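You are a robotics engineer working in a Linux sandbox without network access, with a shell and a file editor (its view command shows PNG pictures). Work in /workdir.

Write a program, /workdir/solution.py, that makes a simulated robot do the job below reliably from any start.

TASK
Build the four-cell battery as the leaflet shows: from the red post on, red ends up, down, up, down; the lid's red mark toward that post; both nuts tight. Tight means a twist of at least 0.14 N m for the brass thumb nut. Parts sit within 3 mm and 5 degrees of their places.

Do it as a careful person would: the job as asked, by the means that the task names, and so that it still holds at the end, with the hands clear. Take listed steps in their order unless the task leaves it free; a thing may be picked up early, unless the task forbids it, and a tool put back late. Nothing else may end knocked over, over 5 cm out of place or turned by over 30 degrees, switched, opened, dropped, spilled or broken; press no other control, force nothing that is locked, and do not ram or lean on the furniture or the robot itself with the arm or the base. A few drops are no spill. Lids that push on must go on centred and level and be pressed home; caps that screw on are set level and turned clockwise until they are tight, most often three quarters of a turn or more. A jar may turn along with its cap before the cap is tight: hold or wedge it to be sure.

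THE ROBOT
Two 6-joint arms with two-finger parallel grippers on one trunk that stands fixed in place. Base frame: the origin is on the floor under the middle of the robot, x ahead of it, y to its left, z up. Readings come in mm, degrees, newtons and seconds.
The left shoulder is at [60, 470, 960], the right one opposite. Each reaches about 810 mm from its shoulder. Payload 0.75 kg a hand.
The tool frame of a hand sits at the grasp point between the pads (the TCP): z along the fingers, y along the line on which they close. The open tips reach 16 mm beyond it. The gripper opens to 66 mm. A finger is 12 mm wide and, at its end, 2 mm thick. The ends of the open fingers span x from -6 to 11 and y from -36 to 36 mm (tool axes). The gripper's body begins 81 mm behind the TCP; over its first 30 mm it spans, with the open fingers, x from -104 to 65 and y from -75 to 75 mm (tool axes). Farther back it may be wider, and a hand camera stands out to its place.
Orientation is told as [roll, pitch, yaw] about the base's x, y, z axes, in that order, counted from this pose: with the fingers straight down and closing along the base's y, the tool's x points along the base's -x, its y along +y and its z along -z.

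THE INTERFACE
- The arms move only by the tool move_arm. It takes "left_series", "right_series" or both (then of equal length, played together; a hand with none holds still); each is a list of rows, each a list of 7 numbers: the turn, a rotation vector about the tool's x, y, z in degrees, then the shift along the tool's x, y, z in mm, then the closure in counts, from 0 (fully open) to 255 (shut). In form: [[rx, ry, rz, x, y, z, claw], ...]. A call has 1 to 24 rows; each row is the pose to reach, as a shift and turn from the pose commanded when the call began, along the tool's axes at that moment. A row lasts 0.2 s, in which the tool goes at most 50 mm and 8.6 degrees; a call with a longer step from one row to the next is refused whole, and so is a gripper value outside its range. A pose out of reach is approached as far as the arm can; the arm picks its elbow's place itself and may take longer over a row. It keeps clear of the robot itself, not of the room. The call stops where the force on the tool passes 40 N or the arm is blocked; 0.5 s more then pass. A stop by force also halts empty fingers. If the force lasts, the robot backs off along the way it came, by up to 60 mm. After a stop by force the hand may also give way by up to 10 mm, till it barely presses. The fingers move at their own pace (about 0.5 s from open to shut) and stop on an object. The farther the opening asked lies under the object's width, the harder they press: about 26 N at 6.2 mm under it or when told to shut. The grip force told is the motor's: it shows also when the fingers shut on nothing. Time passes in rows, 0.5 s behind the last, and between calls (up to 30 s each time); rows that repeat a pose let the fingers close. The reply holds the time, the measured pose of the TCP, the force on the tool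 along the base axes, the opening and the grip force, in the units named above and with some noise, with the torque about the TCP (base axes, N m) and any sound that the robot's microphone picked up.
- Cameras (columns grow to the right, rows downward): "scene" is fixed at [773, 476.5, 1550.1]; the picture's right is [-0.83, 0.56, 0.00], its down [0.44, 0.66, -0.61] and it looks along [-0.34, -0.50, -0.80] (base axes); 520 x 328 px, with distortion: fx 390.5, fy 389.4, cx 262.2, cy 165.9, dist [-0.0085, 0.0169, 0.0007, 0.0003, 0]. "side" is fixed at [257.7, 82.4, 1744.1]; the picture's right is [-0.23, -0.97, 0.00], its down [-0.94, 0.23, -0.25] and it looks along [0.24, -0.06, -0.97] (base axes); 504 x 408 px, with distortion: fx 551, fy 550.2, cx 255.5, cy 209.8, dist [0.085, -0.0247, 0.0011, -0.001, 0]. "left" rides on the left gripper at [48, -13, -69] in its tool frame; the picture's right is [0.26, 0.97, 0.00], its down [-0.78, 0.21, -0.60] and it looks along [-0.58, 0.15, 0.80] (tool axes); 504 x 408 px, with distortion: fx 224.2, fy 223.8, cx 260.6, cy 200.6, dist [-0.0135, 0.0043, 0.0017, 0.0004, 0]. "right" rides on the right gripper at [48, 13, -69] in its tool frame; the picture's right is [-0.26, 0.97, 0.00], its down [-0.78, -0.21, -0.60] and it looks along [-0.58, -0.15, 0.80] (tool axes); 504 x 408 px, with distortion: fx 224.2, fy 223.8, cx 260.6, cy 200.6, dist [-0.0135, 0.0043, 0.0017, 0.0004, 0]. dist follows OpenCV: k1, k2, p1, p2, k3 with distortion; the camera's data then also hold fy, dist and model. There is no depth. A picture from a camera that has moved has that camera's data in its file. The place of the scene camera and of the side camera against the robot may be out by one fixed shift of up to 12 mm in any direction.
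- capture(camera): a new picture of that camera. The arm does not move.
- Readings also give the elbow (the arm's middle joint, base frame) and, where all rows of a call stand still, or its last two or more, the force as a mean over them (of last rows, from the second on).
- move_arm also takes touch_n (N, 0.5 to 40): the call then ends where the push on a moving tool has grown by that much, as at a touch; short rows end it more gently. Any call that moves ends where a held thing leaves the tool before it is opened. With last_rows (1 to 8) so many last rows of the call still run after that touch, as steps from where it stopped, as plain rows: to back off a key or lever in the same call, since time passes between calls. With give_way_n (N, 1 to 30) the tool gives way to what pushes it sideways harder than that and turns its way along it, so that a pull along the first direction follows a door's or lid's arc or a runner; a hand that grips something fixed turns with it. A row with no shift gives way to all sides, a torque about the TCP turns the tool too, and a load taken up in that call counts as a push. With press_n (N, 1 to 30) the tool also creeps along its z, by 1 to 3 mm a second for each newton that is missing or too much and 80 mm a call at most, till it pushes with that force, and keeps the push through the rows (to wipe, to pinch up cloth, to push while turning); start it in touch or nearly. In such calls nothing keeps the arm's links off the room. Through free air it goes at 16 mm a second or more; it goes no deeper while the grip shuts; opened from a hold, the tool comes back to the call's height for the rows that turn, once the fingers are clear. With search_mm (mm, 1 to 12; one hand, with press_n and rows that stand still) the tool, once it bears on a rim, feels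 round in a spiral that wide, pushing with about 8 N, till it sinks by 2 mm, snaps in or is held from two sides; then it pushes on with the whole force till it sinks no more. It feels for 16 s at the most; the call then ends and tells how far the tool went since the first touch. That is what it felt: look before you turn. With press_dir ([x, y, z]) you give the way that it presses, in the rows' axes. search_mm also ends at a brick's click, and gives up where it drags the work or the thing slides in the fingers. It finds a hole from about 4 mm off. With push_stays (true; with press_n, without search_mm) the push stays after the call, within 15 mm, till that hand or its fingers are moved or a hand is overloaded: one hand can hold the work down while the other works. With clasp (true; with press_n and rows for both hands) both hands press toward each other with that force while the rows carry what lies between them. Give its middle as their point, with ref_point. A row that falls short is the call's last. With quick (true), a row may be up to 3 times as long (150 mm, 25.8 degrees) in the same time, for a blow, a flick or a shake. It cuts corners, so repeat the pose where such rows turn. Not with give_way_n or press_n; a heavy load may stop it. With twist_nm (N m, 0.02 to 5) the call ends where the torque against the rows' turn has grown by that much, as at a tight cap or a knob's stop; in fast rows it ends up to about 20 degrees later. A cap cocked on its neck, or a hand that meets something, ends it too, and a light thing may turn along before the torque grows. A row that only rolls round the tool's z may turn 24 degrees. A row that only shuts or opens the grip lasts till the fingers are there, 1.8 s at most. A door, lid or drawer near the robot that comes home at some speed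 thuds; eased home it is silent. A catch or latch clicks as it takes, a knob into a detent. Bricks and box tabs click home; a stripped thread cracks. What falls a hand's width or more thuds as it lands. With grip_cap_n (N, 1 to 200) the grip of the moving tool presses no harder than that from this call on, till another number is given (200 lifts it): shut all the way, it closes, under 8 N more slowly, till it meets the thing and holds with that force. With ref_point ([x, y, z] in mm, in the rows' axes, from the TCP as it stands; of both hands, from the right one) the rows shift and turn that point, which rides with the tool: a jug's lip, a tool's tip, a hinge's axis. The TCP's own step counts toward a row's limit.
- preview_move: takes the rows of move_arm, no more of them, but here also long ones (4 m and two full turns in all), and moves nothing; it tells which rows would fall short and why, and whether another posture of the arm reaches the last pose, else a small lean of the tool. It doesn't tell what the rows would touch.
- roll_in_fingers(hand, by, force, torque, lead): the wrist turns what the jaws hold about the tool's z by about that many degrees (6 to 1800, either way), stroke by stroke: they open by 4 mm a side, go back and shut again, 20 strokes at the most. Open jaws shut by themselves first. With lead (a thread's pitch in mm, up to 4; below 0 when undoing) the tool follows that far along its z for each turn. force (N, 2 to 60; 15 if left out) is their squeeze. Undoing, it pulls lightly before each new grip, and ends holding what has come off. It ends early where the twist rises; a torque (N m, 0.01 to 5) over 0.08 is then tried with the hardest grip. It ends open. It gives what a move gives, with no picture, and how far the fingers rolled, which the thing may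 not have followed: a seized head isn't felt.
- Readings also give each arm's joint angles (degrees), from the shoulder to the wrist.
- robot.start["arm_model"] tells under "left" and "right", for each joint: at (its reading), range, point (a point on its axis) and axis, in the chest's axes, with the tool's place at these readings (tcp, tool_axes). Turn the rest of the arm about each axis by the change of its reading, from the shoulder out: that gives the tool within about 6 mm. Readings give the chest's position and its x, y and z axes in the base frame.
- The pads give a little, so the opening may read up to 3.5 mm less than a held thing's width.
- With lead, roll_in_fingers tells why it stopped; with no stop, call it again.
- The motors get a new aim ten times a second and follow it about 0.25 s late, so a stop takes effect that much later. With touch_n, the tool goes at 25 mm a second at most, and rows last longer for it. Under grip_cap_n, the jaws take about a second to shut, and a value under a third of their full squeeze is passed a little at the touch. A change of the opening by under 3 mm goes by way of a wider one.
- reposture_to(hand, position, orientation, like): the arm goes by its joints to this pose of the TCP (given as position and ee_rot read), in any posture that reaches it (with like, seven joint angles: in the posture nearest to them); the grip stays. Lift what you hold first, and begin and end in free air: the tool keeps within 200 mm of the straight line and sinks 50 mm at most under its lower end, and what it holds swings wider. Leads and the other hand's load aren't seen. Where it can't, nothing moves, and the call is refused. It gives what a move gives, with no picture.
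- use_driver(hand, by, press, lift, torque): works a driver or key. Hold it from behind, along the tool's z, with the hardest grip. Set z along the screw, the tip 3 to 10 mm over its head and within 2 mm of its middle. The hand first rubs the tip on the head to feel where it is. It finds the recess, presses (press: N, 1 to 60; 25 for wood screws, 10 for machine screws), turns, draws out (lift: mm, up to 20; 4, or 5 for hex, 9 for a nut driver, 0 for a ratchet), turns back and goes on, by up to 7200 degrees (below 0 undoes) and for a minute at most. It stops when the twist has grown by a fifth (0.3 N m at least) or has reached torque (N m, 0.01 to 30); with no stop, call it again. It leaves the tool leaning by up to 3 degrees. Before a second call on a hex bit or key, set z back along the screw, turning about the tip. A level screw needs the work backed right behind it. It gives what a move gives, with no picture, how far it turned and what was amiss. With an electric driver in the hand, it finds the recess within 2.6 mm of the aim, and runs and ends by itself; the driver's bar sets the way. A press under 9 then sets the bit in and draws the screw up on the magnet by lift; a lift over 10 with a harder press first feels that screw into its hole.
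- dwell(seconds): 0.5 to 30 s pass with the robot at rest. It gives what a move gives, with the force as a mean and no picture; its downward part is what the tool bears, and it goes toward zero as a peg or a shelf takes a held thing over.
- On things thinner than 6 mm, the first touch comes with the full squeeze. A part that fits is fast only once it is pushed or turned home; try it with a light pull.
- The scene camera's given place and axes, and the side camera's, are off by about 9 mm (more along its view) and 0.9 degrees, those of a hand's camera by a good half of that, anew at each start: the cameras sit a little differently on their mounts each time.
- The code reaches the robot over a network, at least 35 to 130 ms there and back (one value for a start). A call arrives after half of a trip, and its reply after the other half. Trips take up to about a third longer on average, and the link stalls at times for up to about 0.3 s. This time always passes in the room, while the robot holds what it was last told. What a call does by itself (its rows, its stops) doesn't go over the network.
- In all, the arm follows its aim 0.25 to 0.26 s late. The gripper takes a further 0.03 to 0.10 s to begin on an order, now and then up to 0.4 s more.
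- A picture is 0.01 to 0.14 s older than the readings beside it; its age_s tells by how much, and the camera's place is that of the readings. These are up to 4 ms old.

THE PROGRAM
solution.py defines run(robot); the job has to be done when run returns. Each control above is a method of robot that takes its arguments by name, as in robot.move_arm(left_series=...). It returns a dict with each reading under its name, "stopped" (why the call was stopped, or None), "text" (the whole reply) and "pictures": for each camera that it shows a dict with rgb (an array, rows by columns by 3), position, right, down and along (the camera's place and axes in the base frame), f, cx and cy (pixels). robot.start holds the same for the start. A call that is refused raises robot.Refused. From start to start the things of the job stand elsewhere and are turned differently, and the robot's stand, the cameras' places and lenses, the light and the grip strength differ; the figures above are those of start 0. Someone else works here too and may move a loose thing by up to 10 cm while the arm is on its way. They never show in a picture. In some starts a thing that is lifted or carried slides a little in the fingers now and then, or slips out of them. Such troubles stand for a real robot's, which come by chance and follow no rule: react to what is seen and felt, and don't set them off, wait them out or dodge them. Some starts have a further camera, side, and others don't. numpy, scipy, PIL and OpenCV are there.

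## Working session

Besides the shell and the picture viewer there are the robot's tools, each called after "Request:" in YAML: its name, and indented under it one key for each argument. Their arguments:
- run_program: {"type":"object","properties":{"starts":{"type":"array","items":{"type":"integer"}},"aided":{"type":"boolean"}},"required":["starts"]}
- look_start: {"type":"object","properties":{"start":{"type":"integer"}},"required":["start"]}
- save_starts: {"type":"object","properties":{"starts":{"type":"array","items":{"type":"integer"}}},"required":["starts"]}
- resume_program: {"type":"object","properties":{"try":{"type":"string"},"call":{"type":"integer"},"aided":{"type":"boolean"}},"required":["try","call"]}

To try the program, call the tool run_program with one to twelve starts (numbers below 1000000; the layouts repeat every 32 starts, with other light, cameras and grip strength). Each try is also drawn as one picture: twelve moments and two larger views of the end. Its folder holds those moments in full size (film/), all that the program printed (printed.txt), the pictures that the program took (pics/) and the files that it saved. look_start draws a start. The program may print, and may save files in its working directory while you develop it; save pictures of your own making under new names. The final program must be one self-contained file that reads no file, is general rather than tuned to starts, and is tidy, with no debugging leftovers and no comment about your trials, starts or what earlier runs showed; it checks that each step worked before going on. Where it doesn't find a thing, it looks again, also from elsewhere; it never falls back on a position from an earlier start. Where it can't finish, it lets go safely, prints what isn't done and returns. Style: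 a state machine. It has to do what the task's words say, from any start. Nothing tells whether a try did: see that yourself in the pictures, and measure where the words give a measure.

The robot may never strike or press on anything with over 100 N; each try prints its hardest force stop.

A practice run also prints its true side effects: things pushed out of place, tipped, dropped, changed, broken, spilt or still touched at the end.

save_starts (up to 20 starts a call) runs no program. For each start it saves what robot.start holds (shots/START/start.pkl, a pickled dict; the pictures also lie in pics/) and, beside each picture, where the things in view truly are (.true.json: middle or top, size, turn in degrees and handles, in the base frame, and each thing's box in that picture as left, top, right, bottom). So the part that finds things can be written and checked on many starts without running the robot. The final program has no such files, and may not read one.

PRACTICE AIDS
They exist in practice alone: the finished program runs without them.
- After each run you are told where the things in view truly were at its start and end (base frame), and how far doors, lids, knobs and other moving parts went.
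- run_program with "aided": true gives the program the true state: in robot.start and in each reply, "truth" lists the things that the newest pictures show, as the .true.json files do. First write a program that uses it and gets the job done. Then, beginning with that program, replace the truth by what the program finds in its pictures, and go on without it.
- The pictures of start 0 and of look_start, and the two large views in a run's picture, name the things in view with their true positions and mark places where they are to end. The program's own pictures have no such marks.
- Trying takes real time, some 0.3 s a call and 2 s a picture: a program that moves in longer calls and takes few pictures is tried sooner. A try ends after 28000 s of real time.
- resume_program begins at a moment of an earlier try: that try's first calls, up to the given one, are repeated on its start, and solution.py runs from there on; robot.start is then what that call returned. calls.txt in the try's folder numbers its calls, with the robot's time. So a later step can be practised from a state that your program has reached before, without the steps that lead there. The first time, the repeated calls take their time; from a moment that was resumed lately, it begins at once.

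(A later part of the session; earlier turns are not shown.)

```bash
cd /workdir; cat src/c_view.py src/b_solids.py
```

```text
# ----------------------------------------------------------------------------
# Seeing: the edges that a set of bodies would show are matched to a picture.
# ----------------------------------------------------------------------------
def tint(rgb):
    """Colour on a scale where light matters little: logarithmic, with hue stressed."""
    level = np.log(np.asarray(rgb, np.float32) + 14)
    grey = level.mean(-1, keepdims=True)
    return 0.6 * grey + 1.6 * (level - grey)


def sample(image, uv):
    flat = uv.reshape(-1, 2).astype(np.float32)
    padded = np.zeros((-(-len(flat) // 1024) * 1024, 2), np.float32)
    padded[:len(flat)] = flat
    values = cv2.remap(image, padded.reshape(-1, 1024, 2), None, cv2.INTER_LINEAR,
                       borderMode=cv2.BORDER_REPLICATE)
    return values.reshape(len(padded), -1)[:len(flat)].reshape(*uv.shape[:-1], -1)


def agreement(seen, expected):
    """How well a colour step that is seen agrees with the expected one, from 0 to 1."""
    size = np.sqrt((expected ** 2).sum(-1))
    along = np.maximum((seen * expected).sum(-1), 0) / size
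    aligned = along ** 2 / ((seen ** 2).sum(-1) + 1e-4)
    return aligned * along ** 2 / (along ** 2 + (0.05 + 0.22 * size) ** 2)


def trace(bodies, eye, rays):
    """For each ray: the distance, the colour and the index of the body that it meets."""
    depth, owner = np.full(len(rays), np.inf), np.full(len(rays), -1)
    colour = np.tile(np.array(PAINT["floor"], float), (len(rays), 1))
    for index, body in enumerate(bodies):
        R = body.T[:3, :3]
        origin, local = (eye - body.place) @ R, rays @ R
        for solid in body.solids:
            offset = solid.middle - origin
            near = np.flatnonzero(offset @ offset - (local @ offset) ** 2 < solid.reach ** 2)
            if not len(near):
                continue
            distance, normal, gloom = solid.trace(origin, local[near])
            first = distance < depth[near]
            shade = np.where(gloom > 0, gloom, 0.68 + 0.32 * np.maximum(normal @ R[2], 0))
            depth[near[first]], owner[near[first]] = distance[first], index
            colour[near[first]] = solid.colour * shade[first, None]
    return depth, colour, owner


class Edges:
    """Samples of visible edges: place, pixel, normal in the picture, expected colour step."""

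    def __init__(self, points, uv, normal, step):
        self.points, self.uv, self.normal, self.step = points, uv, normal, step

    def __len__(self):
        return len(self.points)

    def __getitem__(self, keep):
        return Edges(self.points[keep], self.uv[keep], self.normal[keep], self.step[keep])


class Fit:
    """A rigid correction, how certain it is, and the share of edges that bear it out."""

    def __init__(self, move, covariance, count=0, total=0):
        self.move, self.covariance = move, covariance
        self.count, self.total, self.share = count, total, count / max(total, 1)


class View:
    """A picture with its camera."""

    def __init__(self, picture):
        self.rgb = np.asarray(picture["rgb"], np.float32)
        self.size = np.array(self.rgb.shape[1::-1])
        self.focal = np.array([picture["f"], picture.get("fy", picture["f"])], float)
        self.centre = np.array([picture["cx"], picture["cy"]], float)
        self.dist = np.array(picture.get("dist", np.zeros(5)), float)
        axes = np.array([picture["right"], picture["down"], picture["along"]], float).T
        self.told = pose(picture["position"], Rotation.from_matrix(axes).as_matrix())
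        self.T, self.covariance = self.told.copy(), spread(6, 6, 6, 0.6, 0.6, 0.6)
        self.tints = tint(cv2.GaussianBlur(self.rgb, (0, 0), 0.6))
        self.slopes, self.hands, self.share = {}, [], 0.0

    @property
    def eye(self):
        return self.T[:3, 3]

    def bend(self, xy):
        k1, k2, p1, p2, k3 = self.dist
        x, y = xy[..., 0], xy[..., 1]
        r = np.minimum(x * x + y * y, 4.0)
        gain = 1 + r * (k1 + r * (k2 + r * k3))
        return np.stack([x * gain + 2 * p1 * x * y + p2 * (r + 2 * x * x),
                         y * gain + 2 * p2 * x * y + p1 * (r + 2 * y * y)], -1)

    def project(self, points):
        local = (np.asarray(points, float) - self.eye) @ self.T[:3, :3]
        xy = local[..., :2] / np.maximum(local[..., 2:], 1e-3)
        return np.where(local[..., 2:] > 10, self.bend(xy) * self.focal + self.centre, -1e4)

    def rays(self, uv):
        bent = (np.asarray(uv, float) - self.centre) / self.focal
        xy = bent.copy()
        for _ in range(4):
            xy += bent - self.bend(xy)
        return unit(np.concatenate([xy, np.ones_like(xy[..., :1])], -1)) @ self.T[:3, :3].T

    def on_level(self, uv, height):
        rays = self.rays(uv)
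        return self.eye + rays * (height - self.eye[2]) / np.minimum(rays[..., 2:], -1e-3)

    def within(self, uv, margin=3):
        return ((uv > margin) & (uv < self.size - 1 - margin)).all(-1)

    def trace(self, bodies, uv):
        return trace(bodies, self.eye, self.rays(uv))

    def edges(self, targets, others, spacing=3.0):
        """The edges of the targets that should show, with the other bodies about."""
        points, tangents = [], []
        for body in targets:
            eye = apply(inv(body.T), self.eye)
            for solid in body.solids:
                if solid.edges:
                    p, t = solid.outline(eye)
                    points.append(apply(body.T, p))
                    tangents.append(t @ body.T[:3, :3].T)
        points, tangents = np.vstack(points), np.vstack(tangents)
        uv = self.project(points)
        along = unit(self.project(points + 0.1 * tangents) - uv)
        normal = np.c_[-along[:, 1], along[:, 0]]
        keep = self.within(uv)
        points, uv, normal = points[keep], uv[keep], normal[keep]
        count = len(points)
        if not count:
            return Edges(points, uv, normal, points)
        probes = np.vstack([uv + normal * k for k in (-2.5, -0.4, 0.4, 2.5)])
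        depth, colour, owner = (a.reshape(4, count, -1) for a in self.trace(targets + others, probes))
        distance = norm(points - self.eye, axis=1)[:, None]
        own = (np.abs(depth[1:3] - distance) < 1.5 + 0.012 * distance) & (owner[1:3] < len(targets))
        hidden = (depth < distance - 6) & (owner >= len(targets))
        colour = tint(colour)
        step = colour[2] - colour[1]
        steady = ((colour[3] - colour[0]) * step).sum(1) > 0.3 * (step ** 2).sum(1)
        keep = own.any(0)[:, 0] & ~hidden.any(0)[:, 0] & steady & (norm(step, axis=1) > 0.2)
        edges = Edges(points, uv, normal, step)[keep]
        cells = np.floor(edges.uv / spacing) @ (1, 4096)
        return edges[np.sort(np.unique(cells, return_index=True)[1])]

    def shifts(self, points, pivot):
        """How the points' pixels move with a small shift and turn about the pivot."""
        uv = self.project(points)
        steps = np.eye(6) * 0.05
        return np.stack([self.project(apply(motion(s, pivot), points)) - uv for s in steps], -1) / 0.05

    def support(self, edges, uv, blur):
        """How well the picture shows these edges at each of several sets of pixels."""
        if blur not in self.slopes:
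            smooth = cv2.GaussianBlur(self.tints, (0, 0), blur) * (0.31 * np.hypot(blur, 1.2))
            self.slopes[blur] = [cv2.Sobel(smooth, -1, 1 - k, k) for k in (0, 1)]
        normal = edges.normal.astype(np.float32)
        seen = sum(sample(self.slopes[blur][k], uv) * normal[:, k:k + 1] for k in (0, 1))
        return np.where(self.within(uv, 0), agreement(seen, edges.step.astype(np.float32)), 0.15).mean(-1)

    def search(self, edges, pivot, covariance):
        """The step within the covariance that best lays the edges on the picture."""
        random = np.random.default_rng(len(edges))
        edges = edges[random.permutation(len(edges))[:170]]
        shifts = self.shifts(edges.points, pivot)
        root = np.linalg.cholesky(covariance)
        shifts = (shifts @ root).reshape(-1, 6)
        width = np.sqrt((shifts ** 2).sum(1).mean())
        draws = random.normal(size=(int(np.clip(20 * width ** 2, 200, 2400)), 6)) * 1.15
        draws[0] = 0
        for blur, jitter in ((2.4, 2.6), (2.4, 1.8), (1.2, 1.3), (1.2, 0.8), (1.2, 0.0)):
            uv = edges.uv + (draws @ shifts.T).reshape(len(draws), -1, 2)
            score = self.support(edges, uv, blur) - 0.004 * (draws ** 2).sum(1)
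            best = draws[np.argsort(-score)[:24]]
            if not jitter:
                return root @ best[0]
            metric = shifts.T @ shifts / len(shifts) * 4 / jitter ** 2 + np.eye(6) * 3
            noise = random.normal(size=(12 * len(best), 6)) @ np.linalg.cholesky(inv(metric)).T
            draws = np.vstack([best, np.repeat(best, 12, axis=0) + noise])

    def match(self, edges, reach):
        """For each edge: how far along its normal the picture has it, and how plainly."""
        offsets = np.arange(-reach - 1.5, reach + 1.6, 0.5)
        along = np.c_[edges.normal[:, 1], -edges.normal[:, 0]]
        uv = edges.uv[:, None] + edges.normal[:, None] * offsets[:, None]
        profile = sum(sample(self.rgb, uv + k * along[:, None]) for k in (-1.2, 0, 1.2)) / 3
        after, before = (profile[:, 5:-1] + profile[:, 6:]) / 2, (profile[:, 1:-5] + profile[:, :-6]) / 2
        offsets = offsets[3:-3]
        quality = agreement(tint(after) - tint(before), edges.step[:, None])
        rows = np.arange(len(edges))
        rough = (quality * np.exp(-0.5 * (offsets / reach) ** 2)).argmax(1)
        change = after - before
        sharp = (change * unit(change[rows, rough])[:, None]).sum(-1)
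        peak = np.where(np.abs(offsets - offsets[rough, None]) <= 1.5, sharp, -1e9).argmax(1)
        inner = np.clip(peak, 1, len(offsets) - 2)
        a, b, c = (sharp[rows, inner + k] for k in (-1, 0, 1))
        found = (peak == inner) & (b >= a) & (b >= c)
        between = np.clip(0.5 * (a - c) / np.minimum(a - 2 * b + c, -1e-6), -0.5, 0.5)
        return offsets[inner] + 0.5 * between, quality[rows, inner] * found

    def fit(self, targets, others, pivot, covariance, guess=None):
        """The motion of the targets, expected within the covariance, that the picture shows.

        It is searched for, unless a guess at it is given.
        """
        prior, result = inv(covariance), Fit(np.eye(4), covariance)
        step = np.zeros(6) if guess is None else difference(pose(pivot), guess @ pose(pivot))
        for reach in ((0.0, 4.0, 3.0, 2.0) if guess is None else (4.0, 3.0, 2.0)):
            move = motion(step, pivot)
            edges = self.edges([body.at(move @ body.T) for body in targets], others)
            if len(edges) < 8:
                break
            if not reach:
                step = self.search(edges, pivot, covariance)
                continue
            offset, quality = self.match(edges, reach)
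            slope = np.einsum("nk,nkj->nj", edges.normal, self.shifts(edges.points, pivot + step[:3]))
            trust = quality / (0.7 ** 2 * np.clip(len(edges) / 40, 2, 10))
            change = np.zeros(6)
            for scale in (0.5 * reach, 0.35 * reach, 0.25 * reach, 0.25 * reach):
                weight = trust / (1 + ((offset - slope @ change) / scale) ** 2) ** 1.5
                information = slope.T @ (slope * weight[:, None]) + prior
                change = np.linalg.solve(information, slope.T @ (weight * offset) - prior @ step)
            step = np.r_[step[:3] + change[:3], rotvec(rot(change[3:]) @ rot(step[3:]))]
            good = (np.abs(offset - slope @ change) < 1.0) & (quality > 0.2)
            result = Fit(motion(step, pivot), inv(information), int(good.sum()), len(good))
        return result


# ----------------------------------------------------------------------------
# Solids: they are traced to predict a picture, and measured to keep clear of.
# ----------------------------------------------------------------------------
PAINT = dict(cream=(205, 195, 165), table=(186, 182, 174), blue=(42, 66, 140), black=(30, 30, 33),
             red=(190, 36, 42), teal=(70, 178, 158), white=(244, 242, 238), grey=(72, 72, 78),
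             brass=(178, 134, 46), steel=(125, 120, 112), orange=(210, 130, 52), finger=(36, 34, 32),
             paper=(200, 200, 205), floor=(115, 85, 65), gleam=(255, 245, 175))


def ring(x, y, z, radius):
    a = np.linspace(0, 2 * np.pi, int(np.clip(radius * 4, 12, 40)), endpoint=False)
    radial = np.c_[np.cos(a), np.sin(a), 0 * a]
    return [x, y, z] + radius * radial, np.cross(Z, radial)


def line(a, b):
    length = norm(b - a)
    count = int(np.clip(length / 1.5, 2, 110))
    share = (np.arange(count)[:, None] + 0.5) / count
    return a + share * (b - a), np.tile((b - a) / length, (count, 1))


def cross_circle(origin, rays, x, y, radius):
    """Where rays enter and leave an endless upright cylinder."""
    offset = origin[:2] - (x, y)
    a = np.maximum((rays[:, :2] ** 2).sum(1), 1e-12)
    b = rays[:, :2] @ offset
    square = b * b - a * (offset @ offset - radius ** 2)
    root = np.sqrt(np.maximum(square, 0))
    return np.where(square > 0, (-b - root) / a, np.inf), np.where(square > 0, (-b + root) / a, -np.inf)


class Solid:
    """A convex solid between two quadrangles, or an upright cylinder, with upright bores."""

    def __init__(self, paint, lower, upper, radius=None, bores=(), edges=True):
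        lower, upper = np.array(lower, float), np.array(upper, float)
        self.colour = np.array(PAINT[paint], float)
        self.radius, self.bores, self.edges = radius, bores, edges
        self.corners = np.vstack([lower, upper])
        self.middle = self.corners.mean(0)
        self.reach = norm(self.corners - self.middle, axis=1).max()
        self.bottom, self.top = lower[:, 2].min(), upper[:, 2].max()
        faces = [lower, upper]
        if radius:
            curves = [ring(*self.middle[:2], z, radius) for z in (self.bottom, self.top)]
        else:
            faces += [np.array([lower[i - 1], lower[i], upper[i], upper[i - 1]]) for i in range(4)]
            curves = [line(a[i - 1], a[i]) for a in (lower, upper) for i in range(4)]
            curves += [line(lower[i], upper[i]) for i in range(4)]
        curves += [ring(x, y, self.top, r) for x, y, r, _ in bores]
        self.curves = [np.vstack(part) for part in zip(*curves)]
        normals = unit([np.cross(f[2] - f[0], f[3] - f[1]) for f in faces])
        centres = np.array([f.mean(0) for f in faces])
        self.normals = normals * np.sign(((centres - self.middle) * normals).sum(1))[:, None]
        self.offsets = (self.normals * centres).sum(1)

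    def outline(self, eye):
        """Points and tangents of the edges, with a cylinder's flanks as seen from the eye."""
        curves = [self.curves]
        offset = eye[:2] - self.middle[:2]
        if self.radius and norm(offset) > self.radius:
            for side in (-1, 1):
                a = np.arctan2(offset[1], offset[0]) + side * np.arccos(self.radius / norm(offset))
                x, y = self.middle[:2] + self.radius * np.array([np.cos(a), np.sin(a)])
                curves.append(line(np.array([x, y, self.bottom]), np.array([x, y, self.top])))
        return [np.vstack(part) for part in zip(*curves)]

    def trace(self, origin, rays):
        """Distance along each ray, the normal that it meets, and the light there if it ends in a bore."""
        slope = rays @ self.normals.T
        slope[np.abs(slope) < 1e-12] = 1e-12
        cross = (self.offsets - self.normals @ origin) / slope
        entries = np.where(slope < 0, cross, -np.inf)
        near, far = entries.max(1), np.where(slope > 0, cross, np.inf).min(1)
        normal = self.normals[entries.argmax(1)]
        if self.radius:
            enter, leave = cross_circle(origin, rays, *self.middle[:2], self.radius)
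            flank = (enter > near) & np.isfinite(enter)
            normal[flank] = unit((origin + rays[flank] * enter[flank, None] - self.middle) * (1, 1, 0))
            near, far = np.maximum(near, enter), np.minimum(far, leave)
        gloom = np.zeros(len(rays))
        for x, y, radius, floor in self.bores:
            enter, leave = cross_circle(origin, rays, x, y, radius)
            inside = (enter <= near) & (near < leave) & (origin[2] + near * rays[:, 2] > floor)
            ground = np.where(rays[:, 2] < 0, (floor - origin[2]) / np.minimum(rays[:, 2], -1e-12), np.inf)
            near = np.where(inside, np.minimum(leave, ground), near)
            gloom[inside] = 0.45 if radius > 5 else 0.2
        return np.where((near < far) & (near > 0), near, np.inf), normal, gloom

    def hull(self):
        """Fourteen planes that bound the solid, and points along its edges."""
        planes, points = np.c_[self.normals, -self.offsets], [self.curves[0][::2 if self.reach < 40 else 7]]
        if self.radius:
            rim = ring(0, 0, 0, 1.0)[0]
            planes = np.r_[planes, np.c_[rim, -rim @ self.middle - self.radius]]
            for foot in (self.middle + self.radius * rim) * (1, 1, 0):
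                points.append(line(foot + self.bottom * Z, foot + self.top * Z)[0][::3])
        else:
            points.append(self.corners)
        return np.resize(planes, (14, 4)), np.vstack(points)


def quad(x0, x1, y0, y1, z):
    return [(x0, y0, z), (x1, y0, z), (x1, y1, z), (x0, y1, z)]


def box(paint, x, y, z, **options):
    return Solid(paint, quad(*x, *y, z[0]), quad(*x, *y, z[1]), **options)


def rod(paint, radius, z, x=0.0, y=0.0, **options):
    return box(paint, (x - radius, x + radius), (y - radius, y + radius), z, radius=radius, **options)


def mirrored(*makers):
    return [make(sign) for make in makers for sign in (1, -1)]


class Body:
    """Solids that move together."""

    def __init__(self, solids):
        self.solids, self.T = solids, np.eye(4)
        planes, points = zip(*(solid.hull() for solid in solids))
        self.planes, points = np.array(planes), np.vstack(points)
        self.points = points[np.unique(np.floor(points / 2.5) @ (1, 1e3, 1e6), return_index=True)[1]]
        self.points = np.vstack([self.points] + [solid.corners for solid in solids if not solid.radius])

    @property
    def place(self):
        return self.T[:3, 3]

    @property
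    def axis(self):
        return self.T[:3, 2]

    def at(self, T):
        body = copy.copy(self)
        body.T = T
        return body


class Cluster:
    """Bodies taken together, to measure how close they come to another cluster."""

    def __init__(self, bodies):
        self.planes = np.vstack([body.planes @ inv(body.T) for body in bodies])
        self.points = np.vstack([apply(body.T, body.points) for body in bodies])
        self.balls = np.array([np.r_[apply(b.T, s.middle), s.reach] for b in bodies for s in b.solids])

    def clearance(self, T, other, limit):
        """The gap, up to the limit, between this cluster moved by T and the other."""
        least = limit
        for a, b, move in ((self, other, T), (other, self, inv(T))):
            planes = b.planes @ move
            rough = (planes[..., :3] @ a.balls[:, :3].T + planes[..., 3:]).max(1) - a.balls[:, 3]
            for faces in planes[rough.min(1) < least]:
                least = min(least, (faces[:, :3] @ a.points.T + faces[:, 3:]).max(0).min())
        return least
```

```bash
cd /workdir; cat src/e_arm.py; cat dev/z0.py; cat dev/rp.py dev/k3.py dev/c5.py
```

```text
# ----------------------------------------------------------------------------
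# The arms. Their readings are off by joint offsets, and their cameras by a
# shift on the mount; both are learnt from the pictures, with the bench's place.
# ----------------------------------------------------------------------------
SIDES = ("left", "right")
SHOULDERS = dict(left=np.array([60.0, 470.0, 960.0]), right=np.array([60.0, -470.0, 960.0]))
UPPER_ARM, FOREARM, WRIST = np.array([59.55, 0.0, 300.0]), 300.0, 199.7
JOINT_LOW = np.array([-150.0, -80.0, 22.0, -165.0, 12.0, -168.0])
JOINT_HIGH = np.array([150.0, 68.3, 165.0, 165.0, 120.0, 168.0])
JOINT_EASE = np.array([20.0, 20.0, 20.0, 40.0, 15.0, 30.0])
JOINT_SPARE = np.array([10.0, 1.3, 4.0, 5.0, 5.0, 4.0])
JOINT_STIFFNESS = np.array([50.0, 250.0, 220.0, 10.0, 37.0, 10.0])
JOINT_LAG = np.array([[-0.17, -0.2, -0.35, -0.35, -0.45, -0.2], [0.17, 0.25, 0.5, 0.1, 0.0, 0.25]])
SHOULDER_LAG_AT_STRETCH = -1.6
JOINT_LAG_DOUBT = np.array([0.04, 0.2, 0.25, 0.15, 0.2, 0.15])
FULL_OPENING = 66.0
WORK_AREA = (520.0, 0.0, 760.0)
STAND_EDGE, STAND_MARGIN = np.array([[172.0], [834.0]]), 28.0
HAND_BALLS = np.array([(0, 0, -200, 35), (0, 32, -69, 41), (0, -32, -69, 41), (-85, 0, -112, 29), (42, 0, -96, 24),
                       (0, 30, -9, 21), (0, -30, -9, 21)], float)


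class Trouble(Exception):
    """A step did not work out."""


def forward(side, q):
    """The tool's pose in the base frame for joint angles, or for a stack of them."""
    q = np.moveaxis(np.asarray(q, float), -1, 0)
    upper = about(2, q[0]) @ about(1, q[1])
    fore = upper @ about(1, q[2])
    R = fore @ about(2, q[3]) @ about(1, q[4]) @ about(2, q[5])
    return pose(SHOULDERS[side] + upper @ UPPER_ARM + FOREARM * fore[..., 2] + WRIST * R[..., 2], R)


def inverse(side, T):
    """The joint angles for a pose, or a stack of them; the arm stretches toward what is too far."""
    R = T[..., :3, :3]
    x, y, z = np.moveaxis(T[..., :3, 3] - WRIST * R[..., 2] - SHOULDERS[side], -1, 0)
    upper, crank = norm(UPPER_ARM), np.arctan2(UPPER_ARM[0], UPPER_ARM[2])
    bend = np.arccos(np.clip((x * x + y * y + z * z - upper ** 2 - FOREARM ** 2) / (2 * upper * FOREARM), -1, 1))
    rise = np.arctan2(np.hypot(x, y), z) - np.arctan2(FOREARM * np.sin(bend), upper + FOREARM * np.cos(bend))
    q = np.degrees([np.arctan2(y, x), rise - crank, bend + crank])
    M = about(1, -q[1] - q[2]) @ about(2, -q[0]) @ R
    wrist = [np.arctan2(M[..., 1, 2], M[..., 0, 2]), np.arccos(np.clip(M[..., 2, 2], -1, 1)),
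             np.arctan2(M[..., 2, 1], -M[..., 2, 0])]
    return np.moveaxis(np.concatenate([q, np.degrees(wrist)]), 0, -1)


def stand_room(q):
    """How much nearer the hand may come to the plate that bears the arms."""
    T = forward(SIDES[0], q)[..., [0, 2], :]
    beyond = np.maximum(T[..., :3] @ HAND_BALLS[:, :3].T + T[..., 3:] - STAND_EDGE, 0)
    return (norm(beyond, axis=-2) - HAND_BALLS[:, 3]).min(-1) - STAND_MARGIN


def strain(q):
    """How awkward postures are: it grows toward the joints' limits, a straight elbow and the robot's stand."""
    room = np.minimum(q - JOINT_LOW, JOINT_HIGH - q) / JOINT_EASE
    cost = (np.maximum(1 - room, 0) ** 2).sum(-1) + 0.3 * (np.abs(q[..., [3, 5]]) / 180).sum(-1)
    cost += 1.8 * np.maximum(1 - (q[..., 2] - JOINT_LOW[2]) / 42, 0) ** 2
    within, stand = (room >= 0).all(-1), np.full(cost.shape, -1.0)
    stand[within] = stand_room(q[within])
    return np.where(stand > 0, cost + 2 * np.maximum(1 - stand / 32, 0) ** 2, np.inf)


class Calibration:
    """A Kalman filter of the bench's pose and of each arm's offsets, camera mount and play."""

    BENCH = slice(0, 4)
    OFFSETS = dict(left=slice(4, 10), right=slice(22, 28))
    MOUNT = dict(left=slice(10, 16), right=slice(28, 34))
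    PLAY = dict(left=slice(16, 22), right=slice(34, 40))

    def __init__(self):
        arm = (0.8, 1.0, 1.2, 2.5, 2.5, 2.5, 3.0, 3.0, 3.0, 0.35, 0.35, 0.35, 0.7, 0.7, 0.7, 0.25, 0.25, 0.25)
        self.prior = spread(20, 20, 10, 2, *arm, *arm)
        for side, mount in self.MOUNT.items():
            along = np.r_[6.5 * MOUNTS[side][:3, 2], 0, 0, 0]
            self.prior[mount, mount] += np.outer(along, along)
        self.state, self.covariance = np.r_[WORK_AREA, np.zeros(37)], self.prior.copy()

    def bench(self, state=None):
        x, y, z, yaw = (self.state if state is None else state)[self.BENCH]
        return pose((x, y, z), about(2, yaw))

    def tool(self, side, q, state=None):
        """The tool's true pose in the bench frame at these readings."""
        state = self.state if state is None else state
        play = state[self.PLAY[side]]
        return (inv(self.bench(state)) @ forward(side, q + state[self.OFFSETS[side]])
                @ pose(play[:3], rot(play[3:])))

    def mount(self, side, state=None):
        error = (self.state if state is None else state)[self.MOUNT[side]]
        return motion(error, MOUNTS[side][:3, 3]) @ MOUNTS[side]

    def joints(self, side, T):
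        """The readings at which the tool truly has this pose in the bench frame."""
        play = self.state[self.PLAY[side]]
        T = self.bench() @ T @ inv(pose(play[:3], rot(play[3:])))
        return inverse(side, T) - self.state[self.OFFSETS[side]]

    def camera(self, side, q, state=None):
        return self.tool(side, q, state) @ self.mount(side, state)

    def forget_play(self, side):
        play = self.PLAY[side]
        self.state[play] = self.covariance[play] = self.covariance[:, play] = 0
        self.covariance[play, play] = self.prior[play, play]

    def observe(self, view, camera, targets, others, pivot, least=0.4, guess=None):
        """Learn from a picture of targets in whose frame the camera has the pose camera(state), or about the guess."""
        view.T = camera(self.state)
        at = pose(pivot)
        H = np.array([difference(at, view.T @ inv(camera(self.state + step)) @ at)
                      for step in np.eye(len(self.state)) * 0.01]).T / 0.01
        expected = H @ self.covariance @ H.T + np.eye(6) * 1e-4
        fit = view.fit(targets, others, pivot, expected, None if guess is None else view.T @ inv(guess))
        if fit.share > least and fit.count > 20:
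            gain = self.covariance @ H.T @ inv(expected)
            self.state = self.state + gain @ difference(at, fit.move @ at)
            self.covariance = self.covariance - gain @ (expected - fit.covariance) @ gain.T
            view.T = camera(self.state)
        view.covariance = H @ self.covariance @ H.T
        return fit


class Arm:
    """One arm, moved in the bench frame.

    A joint trails its command by one lag when it turns down and by another when it turns up.
    The commands lead by these lags, which a Kalman filter follows through the free moves.
    """

    def __init__(self, robot, side, calibration, readings):
        self.robot, self.side, self.calibration, self.readings = robot, side, calibration, readings
        self.trim, self.trim_covariance = np.zeros((2, 6)), spread(*JOINT_LAG_DOUBT, *JOINT_LAG_DOUBT)
        self.aim, self.claw = self.q, 0

    @property
    def q(self):
        turned = Rotation.from_euler("xyz", self.readings[self.side + "_ee_rot"], degrees=True).as_matrix()
        return inverse(self.side, pose(self.readings[self.side + "_position"], turned @ DOWN))

    @property
    def opening(self):
        return self.readings[self.side + "_opening"]

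    @property
    def shut(self):
        return self.claw == 255

    @property
    def T(self):
        return self.tool(self.q)

    @property
    def outward(self):
        """The level direction from the shoulder to the hand."""
        return unit((self.T[:3, 3] - apply(inv(self.calibration.bench()), SHOULDERS[self.side])) * (1, 1, 0))

    def tool(self, q):
        return self.calibration.tool(self.side, q)

    def joints(self, T):
        return self.calibration.joints(self.side, T)

    def hand(self):
        return hand_body(self.side, round(2 * self.opening) / 2)

    def lags(self, q):
        stretch = norm((forward(self.side, q) @ (0, 0, -WRIST, 1))[:2] - SHOULDERS[self.side][:2]) / 590
        down, up = JOINT_LAG + self.trim
        down[1] += SHOULDER_LAG_AT_STRETCH * stretch ** 1.5
        overlap = np.maximum(down + 0.1 - up, 0) / 2
        return down - overlap, up + overlap

    def levers(self, point):
        """How each joint, for a degree, shifts and turns a point that rides with the tool."""
        q, T = self.q, self.T
        return np.array([difference(pose(point), self.tool(q + step) @ inv(T) @ pose(point))
                         for step in np.eye(6) * 0.01]).T / 0.01

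    def learn_lags(self, miss, share, travelled):
        drift = np.kron([[1.0, 0.8], [0.8, 1.0]], spread(*JOINT_LAG_DOUBT))
        self.trim_covariance += drift * min(0.01 + travelled / 40, 1.0)
        driven = (share == 0) | (share == 1)
        H = np.hstack([np.diag(share == 0), np.diag(share == 1)]).astype(float)[driven]
        spreading = inv(self.levers(self.T[:3, 3]))[driven]
        scatter = spreading @ spread(0.45, 0.45, 0.45, 0.12, 0.12, 0.12) @ spreading.T + 0.04 ** 2 * H @ H.T
        gain = self.trim_covariance @ H.T @ inv(H @ self.trim_covariance @ H.T + scatter)
        self.trim = np.clip(self.trim + (gain @ np.clip(miss, -1.2, 1.2)[driven]).reshape(2, 6), -1.5, 1.5)
        self.trim_covariance -= gain @ H @ self.trim_covariance

    def send(self, aims, **options):
        """Command these joint angles, one row each. Open fingers that brush past a thing are no reason to stop."""
        rows, last, start = [], self.aim, self.q
        for aim in np.clip(aims, JOINT_LOW - JOINT_SPARE, JOINT_HIGH + JOINT_SPARE):
            step = difference(forward(self.side, last), forward(self.side, aim))
            count = int(max(norm(step[:3]) / 46, norm(step[3:]) / 7.8)) + 1
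            rows += [last + (aim - last) * (k + 1) / count for k in range(count)]
            last = aim
        for first in range(0, len(rows), 24):
            batch = np.array(rows[first:first + 24])
            steps = inv(forward(self.side, self.aim)) @ forward(self.side, batch)
            series = [[*map(float, rotvec(T[:3, :3])), *map(float, T[:3, 3]), self.claw] for T in steps]
            reply = self.robot.move_arm(**{self.side + "_series": series}, **options)
            self.readings.update(reply)
            self.aim = batch[-1]
            hindrance = reply["stopped"] or next((name for name in reply if "out of reach" in name), None)
            if hindrance:
                self.take_up(start)
                if self.shut or "left the tool" not in hindrance:
                    raise Trouble(f"the {self.side} arm was stopped: {hindrance}")
                self.send(rows[first + norm(batch - self.aim, axis=1).argmin():], **options)
                return

    def take_up(self, start):
        """After a stop the command holds the arm where it is, with the lags of having drawn back a little."""
        self.trim -= self.trim.mean(0)
        self.trim_covariance += np.kron(np.ones((2, 2)), spread(*JOINT_LAG_DOUBT * 1.5))
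        down, up = self.lags(self.q)
        share = np.where(np.arange(6) == 1, 0.35, np.clip(0.5 + start - self.q, 0, 1))
        self.aim = self.q + down + share * (up - down)

    def give(self, point, force):
        """How far each joint's command must lead to push with this force at a point by the tool."""
        return np.degrees(np.degrees(force @ self.levers(point)[:3] / 1000) / JOINT_STIFFNESS)

    def follow(self, path, free=True, push=0.0, sinking=False, **options):
        """Run through joint angles, one a row.

        After a free move the shoulder is eased, lest it creep; in a sinking move it is never driven to lift.
        """
        start, q, opening = self.q, self.q, self.opening
        down, up = self.lags(q)
        share, aims = np.clip((self.aim - q - push - down) / (up - down), 0, 1), []
        for before, q in zip([start, *path], path):
            down, up = self.lags(q)
            share = np.clip(share + (q - before) / 0.04, 0, 1)
            share[1] = 1.0 if sinking else share[1]
            aims.append(q + down + share * (up - down) + push)
        eased = np.where(np.arange(6) == 1, q + (down + up) / 2, aims[-1])
        self.send(aims + ([aims[-1]] * 2 + [eased] if free else [aims[-1]]), **options)
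        if self.shut and abs(self.opening - opening) > 2.5:
            raise Trouble(f"what the {self.side} hand held has slipped")
        if free:
            self.learn_lags(q - self.q, share, np.abs(q - start).max())

    def line(self, T, pace):
        """Joint angles along the straight way to a pose, in steps of about pace."""
        start = self.T
        step = difference(start, T)
        count = int(max(norm(step[:3]), 3 * norm(step[3:])) / pace) + 1
        path = self.joints(np.array([blend(start, T, (k + 1) / count) for k in range(count)]))
        if (np.clip(path, JOINT_LOW - JOINT_SPARE, JOINT_HIGH + JOINT_SPARE) != path).any():
            raise Trouble(f"the {self.side} arm does not reach")
        return path

    def glide(self, T, pace=5.0, within=np.inf):
        """Go straight to a pose through free air, and correct until it is that close."""
        trim = self.trim.copy()
        for _ in range(5):
            self.follow(self.line(T, pace))
            miss = difference(self.T, T)
            if norm(miss * (1, 1, 0.5, 0.7, 0.7, 0.7)) < within:
                return
        if norm(miss * (1, 1, 0.5, 1, 1, 1)) > 4:
            self.trim = trim
            raise Trouble(f"the {self.side} arm is held up")

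    def open_to(self, opening, **options):
        claw = int(round(255 * (1 - np.clip(opening / FULL_OPENING, 0, 1))))
        if claw != self.claw or options:
            self.claw = claw
            self.send([self.aim] * 2, **options)


import io as _io
TRACE=[];CPS={}
def f1(v): return '['+' '.join(f'{x:.1f}' for x in v)+']'
def f0(v): return '['+' '.join(f'{x:.0f}' for x in v)+']'
def desc(p): return f'{p.kind.name[0]}{f0(p.place)}t{angle(p.T[:3,2],Z):.0f}y{heading(p.T[:3,2] if p.kind.round else p.T[:3,0]):.0f}m{p.merit:.2f}'
def _globs(robot):
    G={'robot':robot}
    for k in (CELL,SPACER,LID,NUT): G[k.name]=k
    for s in SEATS: G['seat '+s.name]=s
    for n in 'TABLE BOARD CHOCKS LEAFLET TRANSMITTER FRAME'.split(): G[n]=globals()[n]
    for n in 'Job Workplace Arm Calibration Part Body Solid Course Site Cluster'.split(): G[n]=globals()[n]
    return G
def freeze(job):
    G={id(v):k for k,v in _globs(job.work.robot).items()}
    class P(_pickle.Pickler):
        def persistent_id(s,o): return G.get(id(o))
    r=job.work.readings;pics=r.pop('pictures',None);tr=r.pop('truth',None);course=job.course;job.course=None
    lens={k:{a:b for a,b in p.items() if a!='rgb'} for k,p in job.work.robot.start['pictures'].items()}
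    f=_io.BytesIO();P(f).dump((job,lens,CHANCE.bit_generator.state));job.course=course
    return f.getvalue()
def thaw(robot,data):
    G=_globs(robot)
    class U(_pickle.Unpickler):
        def persistent_load(s,k): return G[k]
    job,lens,CHANCE.bit_generator.state=U(_io.BytesIO(data)).load()
    robot.start['pictures']={k:dict(p,rgb=np.zeros((408,504,3),np.uint8)) for k,p in lens.items()}
    return job
def ncall(robot): return getattr(robot,'n',None) or len(robot.log)-1
def spy():
    g=globals()
    def state(name):
        old=getattr(Job,name)
        def new(self):
            R=self.work.robot
            print(f'\n#{name} c{ncall(R)} t{self.work.readings["time"]:.0f}',self.seat.name if self.seat and name in('inspect',) else '',end=' ')
            if name in('inspect','screw_down','review','survey'):
                try: CPS[ncall(R)]=(name,freeze(self))
                except Exception as e: print('nofreeze',repr(e)[:80],end=' ')
            t=_time.process_time()
            try: return old(self)
            except Trouble:
                print(f'\n!!c{ncall(R)}',end=' ');raise
            finally:
                if _time.process_time()-t>25: print(f'(cpu {_time.process_time()-t:.0f})',end=' ')
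                if name=='survey': print(*[desc(p) for p in self.work.loose()],end=' ')
                if name=='inspect' and self.part: print('->',desc(self.part),end=' ')
                if name=='book': print('holder',f1(difference(np.eye(4),self.work.holder.T)[[0,1,5]]),end='')
        new.__name__=name;setattr(Job,name,new)
    for n in 'find_bench calibrate survey inspect take carry regrasp set_in book screw_down review recover give_up clear report'.split(): state(n)
    fo=Arm.follow;l0=lower;r0=Workplace.refit;k0=Workplace.look;s0=Job.sitting;t0=Stroke.turn;p0=pick;w0=Workplace.watch;i0=Stroke.__init__
    def follow(self,path,free=True,push=0.,**o):
        fo(self,path,free,push,**o)
        if TRACE:
            part,goal=TRACE;d=difference(goal,part.T);want=self.tool(path[-1])@inv(part.grip)
            print('','RUB' if np.any(push) else f'{want[2,3]-goal[2,3]:.0f}',f1(d[:3]),end='')
    def refit(self,part,view,cov,least=.35):
        T=part.T;fit=r0(self,part,view,cov,least);d=difference(T,part.T)
        print(f'f{fit.share:.2f}/{norm(d[:3]):.1f}mm{norm(d[3:]):.0f}d' if fit else 'fNO',end=' ');return fit
    def look(self,arm,afresh=False):
        v=k0(self,arm,afresh);print(f'{arm.side[0].upper()}{ncall(self.robot)}:{v.share:.2f}',end=' ');return v
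    def lower_(part,goal,end):
        TRACE[:]=[part,goal];print('\n  LOWER',f1(difference(goal,part.T)),lean(part.arm.T),part.arm.side,f'q{part.arm.q[2]:.0f}',end='')
        try: return l0(part,goal,end)
        finally: TRACE[:]=[];print('\n  ',end='')
    def sitting(self,part,seat):
        r=s0(self,part,seat)
        if r or overlap(part.body,FRAME): print('sit' if r else 'NOSIT',f1(self.miss(part,seat)),end=' ')
        return r
    def turn_(self,deg,step,**o):
        r=t0(self,deg,step,**o);print(f'{r[0]:.0f}'+('S' if r[1] else ''),end=' ');return r
    def pick_(work,arm,part,tool):
        print('pick',arm.side,lean(tool),f'q{arm.joints(tool)[2]:.0f}',end=' ');p0(work,arm,part,tool)
    def watch(self,*a,**k):
        r=w0(self,*a,**k)
        if not r: print('NOWATCH',end=' ')
        return r
    def sinit(self,*a):
        i0(self,*a);print(f'stroke {self.arm.side} {self.high-self.low} {angle(-self.grip[:3,2],Z):.0f}',end=' ')
    Arm.follow=follow;Workplace.refit=refit;Workplace.look=look;g['lower']=lower_;Job.sitting=sitting;Stroke.turn=turn_;g['pick']=pick_;Workplace.watch=watch;Stroke.__init__=sinit
def main(robot):
    spy()
    try:
        if 'CP' in globals():
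            job=thaw(robot,CP[1]);first=getattr(job,CP[0]);fb=Job.find_bench
            def once(self): Job.find_bench=fb;return first
            Job.find_bench=once;job.run()
        else: job=Job(robot);job.run()
    finally:
        if not hasattr(robot,'n'): _pickle.dump(CPS,open('cps.pkl','wb'))
"""replay helpers from checkpoints"""
from replay import *
import lib,builtins;pr=builtins.print
for f in ('recorder','z0'): exec(open(f'/workdir/dev/{f}.py').read(),lib.__dict__)
def at(run,n,quiet=True,back=0):
    """job as it is when call n has returned (runs on until the next call)"""
    R=Replay(run);C=pickle.load(open(R.dir+'/cps.pkl','rb'));ks=sorted(k for k in C if k<n-back)
    if quiet: lib.print=lambda *a,**k:None
    if ks:
        k=ks[-1]
        for e in R.log[1:k+1]:
            for c in (e[2].get('pictures') or {}): R.used[c]+=1
        R.n=k;job=lib.thaw(R,C[k][1]);st=getattr(job,C[k][0])
    else: job=Job(R);st=job.find_bench
    R.log=R.log[:n+1];fb=Job.find_bench
    def once(self): Job.find_bench=fb;return st
    Job.find_bench=once
    return R,job
def until(run,n):
    R,job=at(run,n)
    try: job.run()
    except End: pass
    return R,job
def names(W):
    N={id(b):n for n,b in dict(table=TABLE,board=BOARD,chocks=CHOCKS,leaflet=LEAFLET,tx=TRANSMITTER,holder=W.holder).items()}
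    return N
def closest(W,arm,k=4):
    out=[];mine=[('hand',arm.hand().at(arm.T))]+[('held',p.body) for p in W.load(arm)]
    obs=[(n,b) for n,b in dict(table=TABLE,board=BOARD,chocks=CHOCKS,leaflet=LEAFLET,tx=TRANSMITTER,holder=W.holder,other=W.other(arm).hand().at(W.other(arm).T)).items()]+[(p.kind.name+str(p.place.round()),p.body) for p in W.parts if p.arm is not arm]
    for n,b in mine:
        for i,s in enumerate(b.solids):
            A=Cluster([Body([s]).at(b.T)])
            for m,o in obs:
                if A.clearance(np.eye(4),Cluster([o]),15)<15:
                    for j,t in enumerate(o.solids): out.append((round(float(A.clearance(np.eye(4),Cluster([Body([t]).at(o.T)]),15)),1),f'{n}{i}',f'{m}:{j}'))
    return sorted(out)[:k]
"""k3.py RUN:n[:x,y,z,size] ...: the picture of call n, cropped about a bench point, with model edges"""
from rp import *
ims=[];labels=[];k0=Workplace.look;last={}
def look(self,arm,afresh=False):
    v=k0(self,arm,afresh);last['v']=v;last['n']=self.robot.n;return v
Workplace.look=look
for a in sys.argv[1:]:
    p=a.split(':');R,job=until(p[0],int(p[1]));v=last['v'];W=job.work
    c=list(map(float,p[2].split(','))) if len(p)>2 else None
    s=float(os.environ.get('W',600))/(c[3] if c else 504)
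    tg=[b for b in W.bodies(*W.arms) if any(x.edges for x in b.solids)]
    if os.environ.get('CH'):
        for x in CHOCKS.solids: x.edges=True
        tg=[CHOCKS]
    e=None if os.environ.get('RAW') else v.edges(tg,[b for b in W.bodies() if b not in tg and not any(b.solids is t.solids for t in tg)])
    ims.append(overlay(v,e,s=s,crop=(v.project(np.array(c[:3])),c[3],c[3]*.75) if c else None));labels.append(f'{p[0][4:]} {last["n"]}')
mont(ims,'/workdir/pics/a.png',min(int(os.environ.get('C',2)),len(ims)),1,labels)
"""c5.py RUN n...: raw pictures of these calls"""
from lib import *
d=sorted(glob.glob(f'/workdir/runs/{sys.argv[1]}'))[0];L=pickle.load(open(d+'/log.pkl','rb'));files={c:sorted(glob.glob(f'{d}/pics/*_{c}.png')) for c in('left','right','scene','side')};used=dict.fromkeys(files,0);P={}
for n,(name,kw,r) in enumerate(L):
    for c in (r.get('pictures') or {}): P[n]=files[c][used[c]];used[c]+=1
ns=list(map(int,sys.argv[2:]));s=float(os.environ.get('S',.8))
mont([cv2.resize((255*(cv2.imread(P[n])/255)**.75).astype(np.uint8),(int(504*s),int(408*s))) for n in ns],'/workdir/pics/a.png',min(3,len(ns)),1,list(map(str,ns)))
```

```bash
cd /workdir; grep -n "#state\|!!\|NOSIT" runs/035_start48/out.txt | sed -n 1,200p | tail -90
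```

```text
57:!!c378 take: the nut is not where it was seen
73:  R641:0.59 f0.45/7.7mm1d L642:0.74 f0.51/6.1mm2d NOSIT [-1.2 -1.0 -5.1 0.5 -3.3 -0.0] 
74:!!c642 set_in: the nut on the black post is not seen in its seat
77:#inspect c645 t1667 nut on the black post R648:0.52 R651:0.63 NOSIT [-0.3 -2.9 -3.1 0.8 0.8 0.0] -> n[0 -63 89]t1y-46m1.60 
82:  R682:0.62 f0.36/7.6mm0d L683:0.00 f0.70/5.8mm1d NOSIT [-0.4 -0.3 -5.4 -1.3 0.3 -0.0] 
83:!!c683 set_in: the nut on the black post is not seen in its seat
86:#inspect c686 t1767 nut on the black post R689:0.64 R691:0.55 NOSIT [-0.7 -0.8 -5.0 -0.7 -1.6 -0.0] -> n[-1 -60 87]t2y157m1.60 
90:!!c716 set_in: the nut and the holder are not seen as they should be
95:!!c727 set_in: the nut and the holder are not seen as they should be
```

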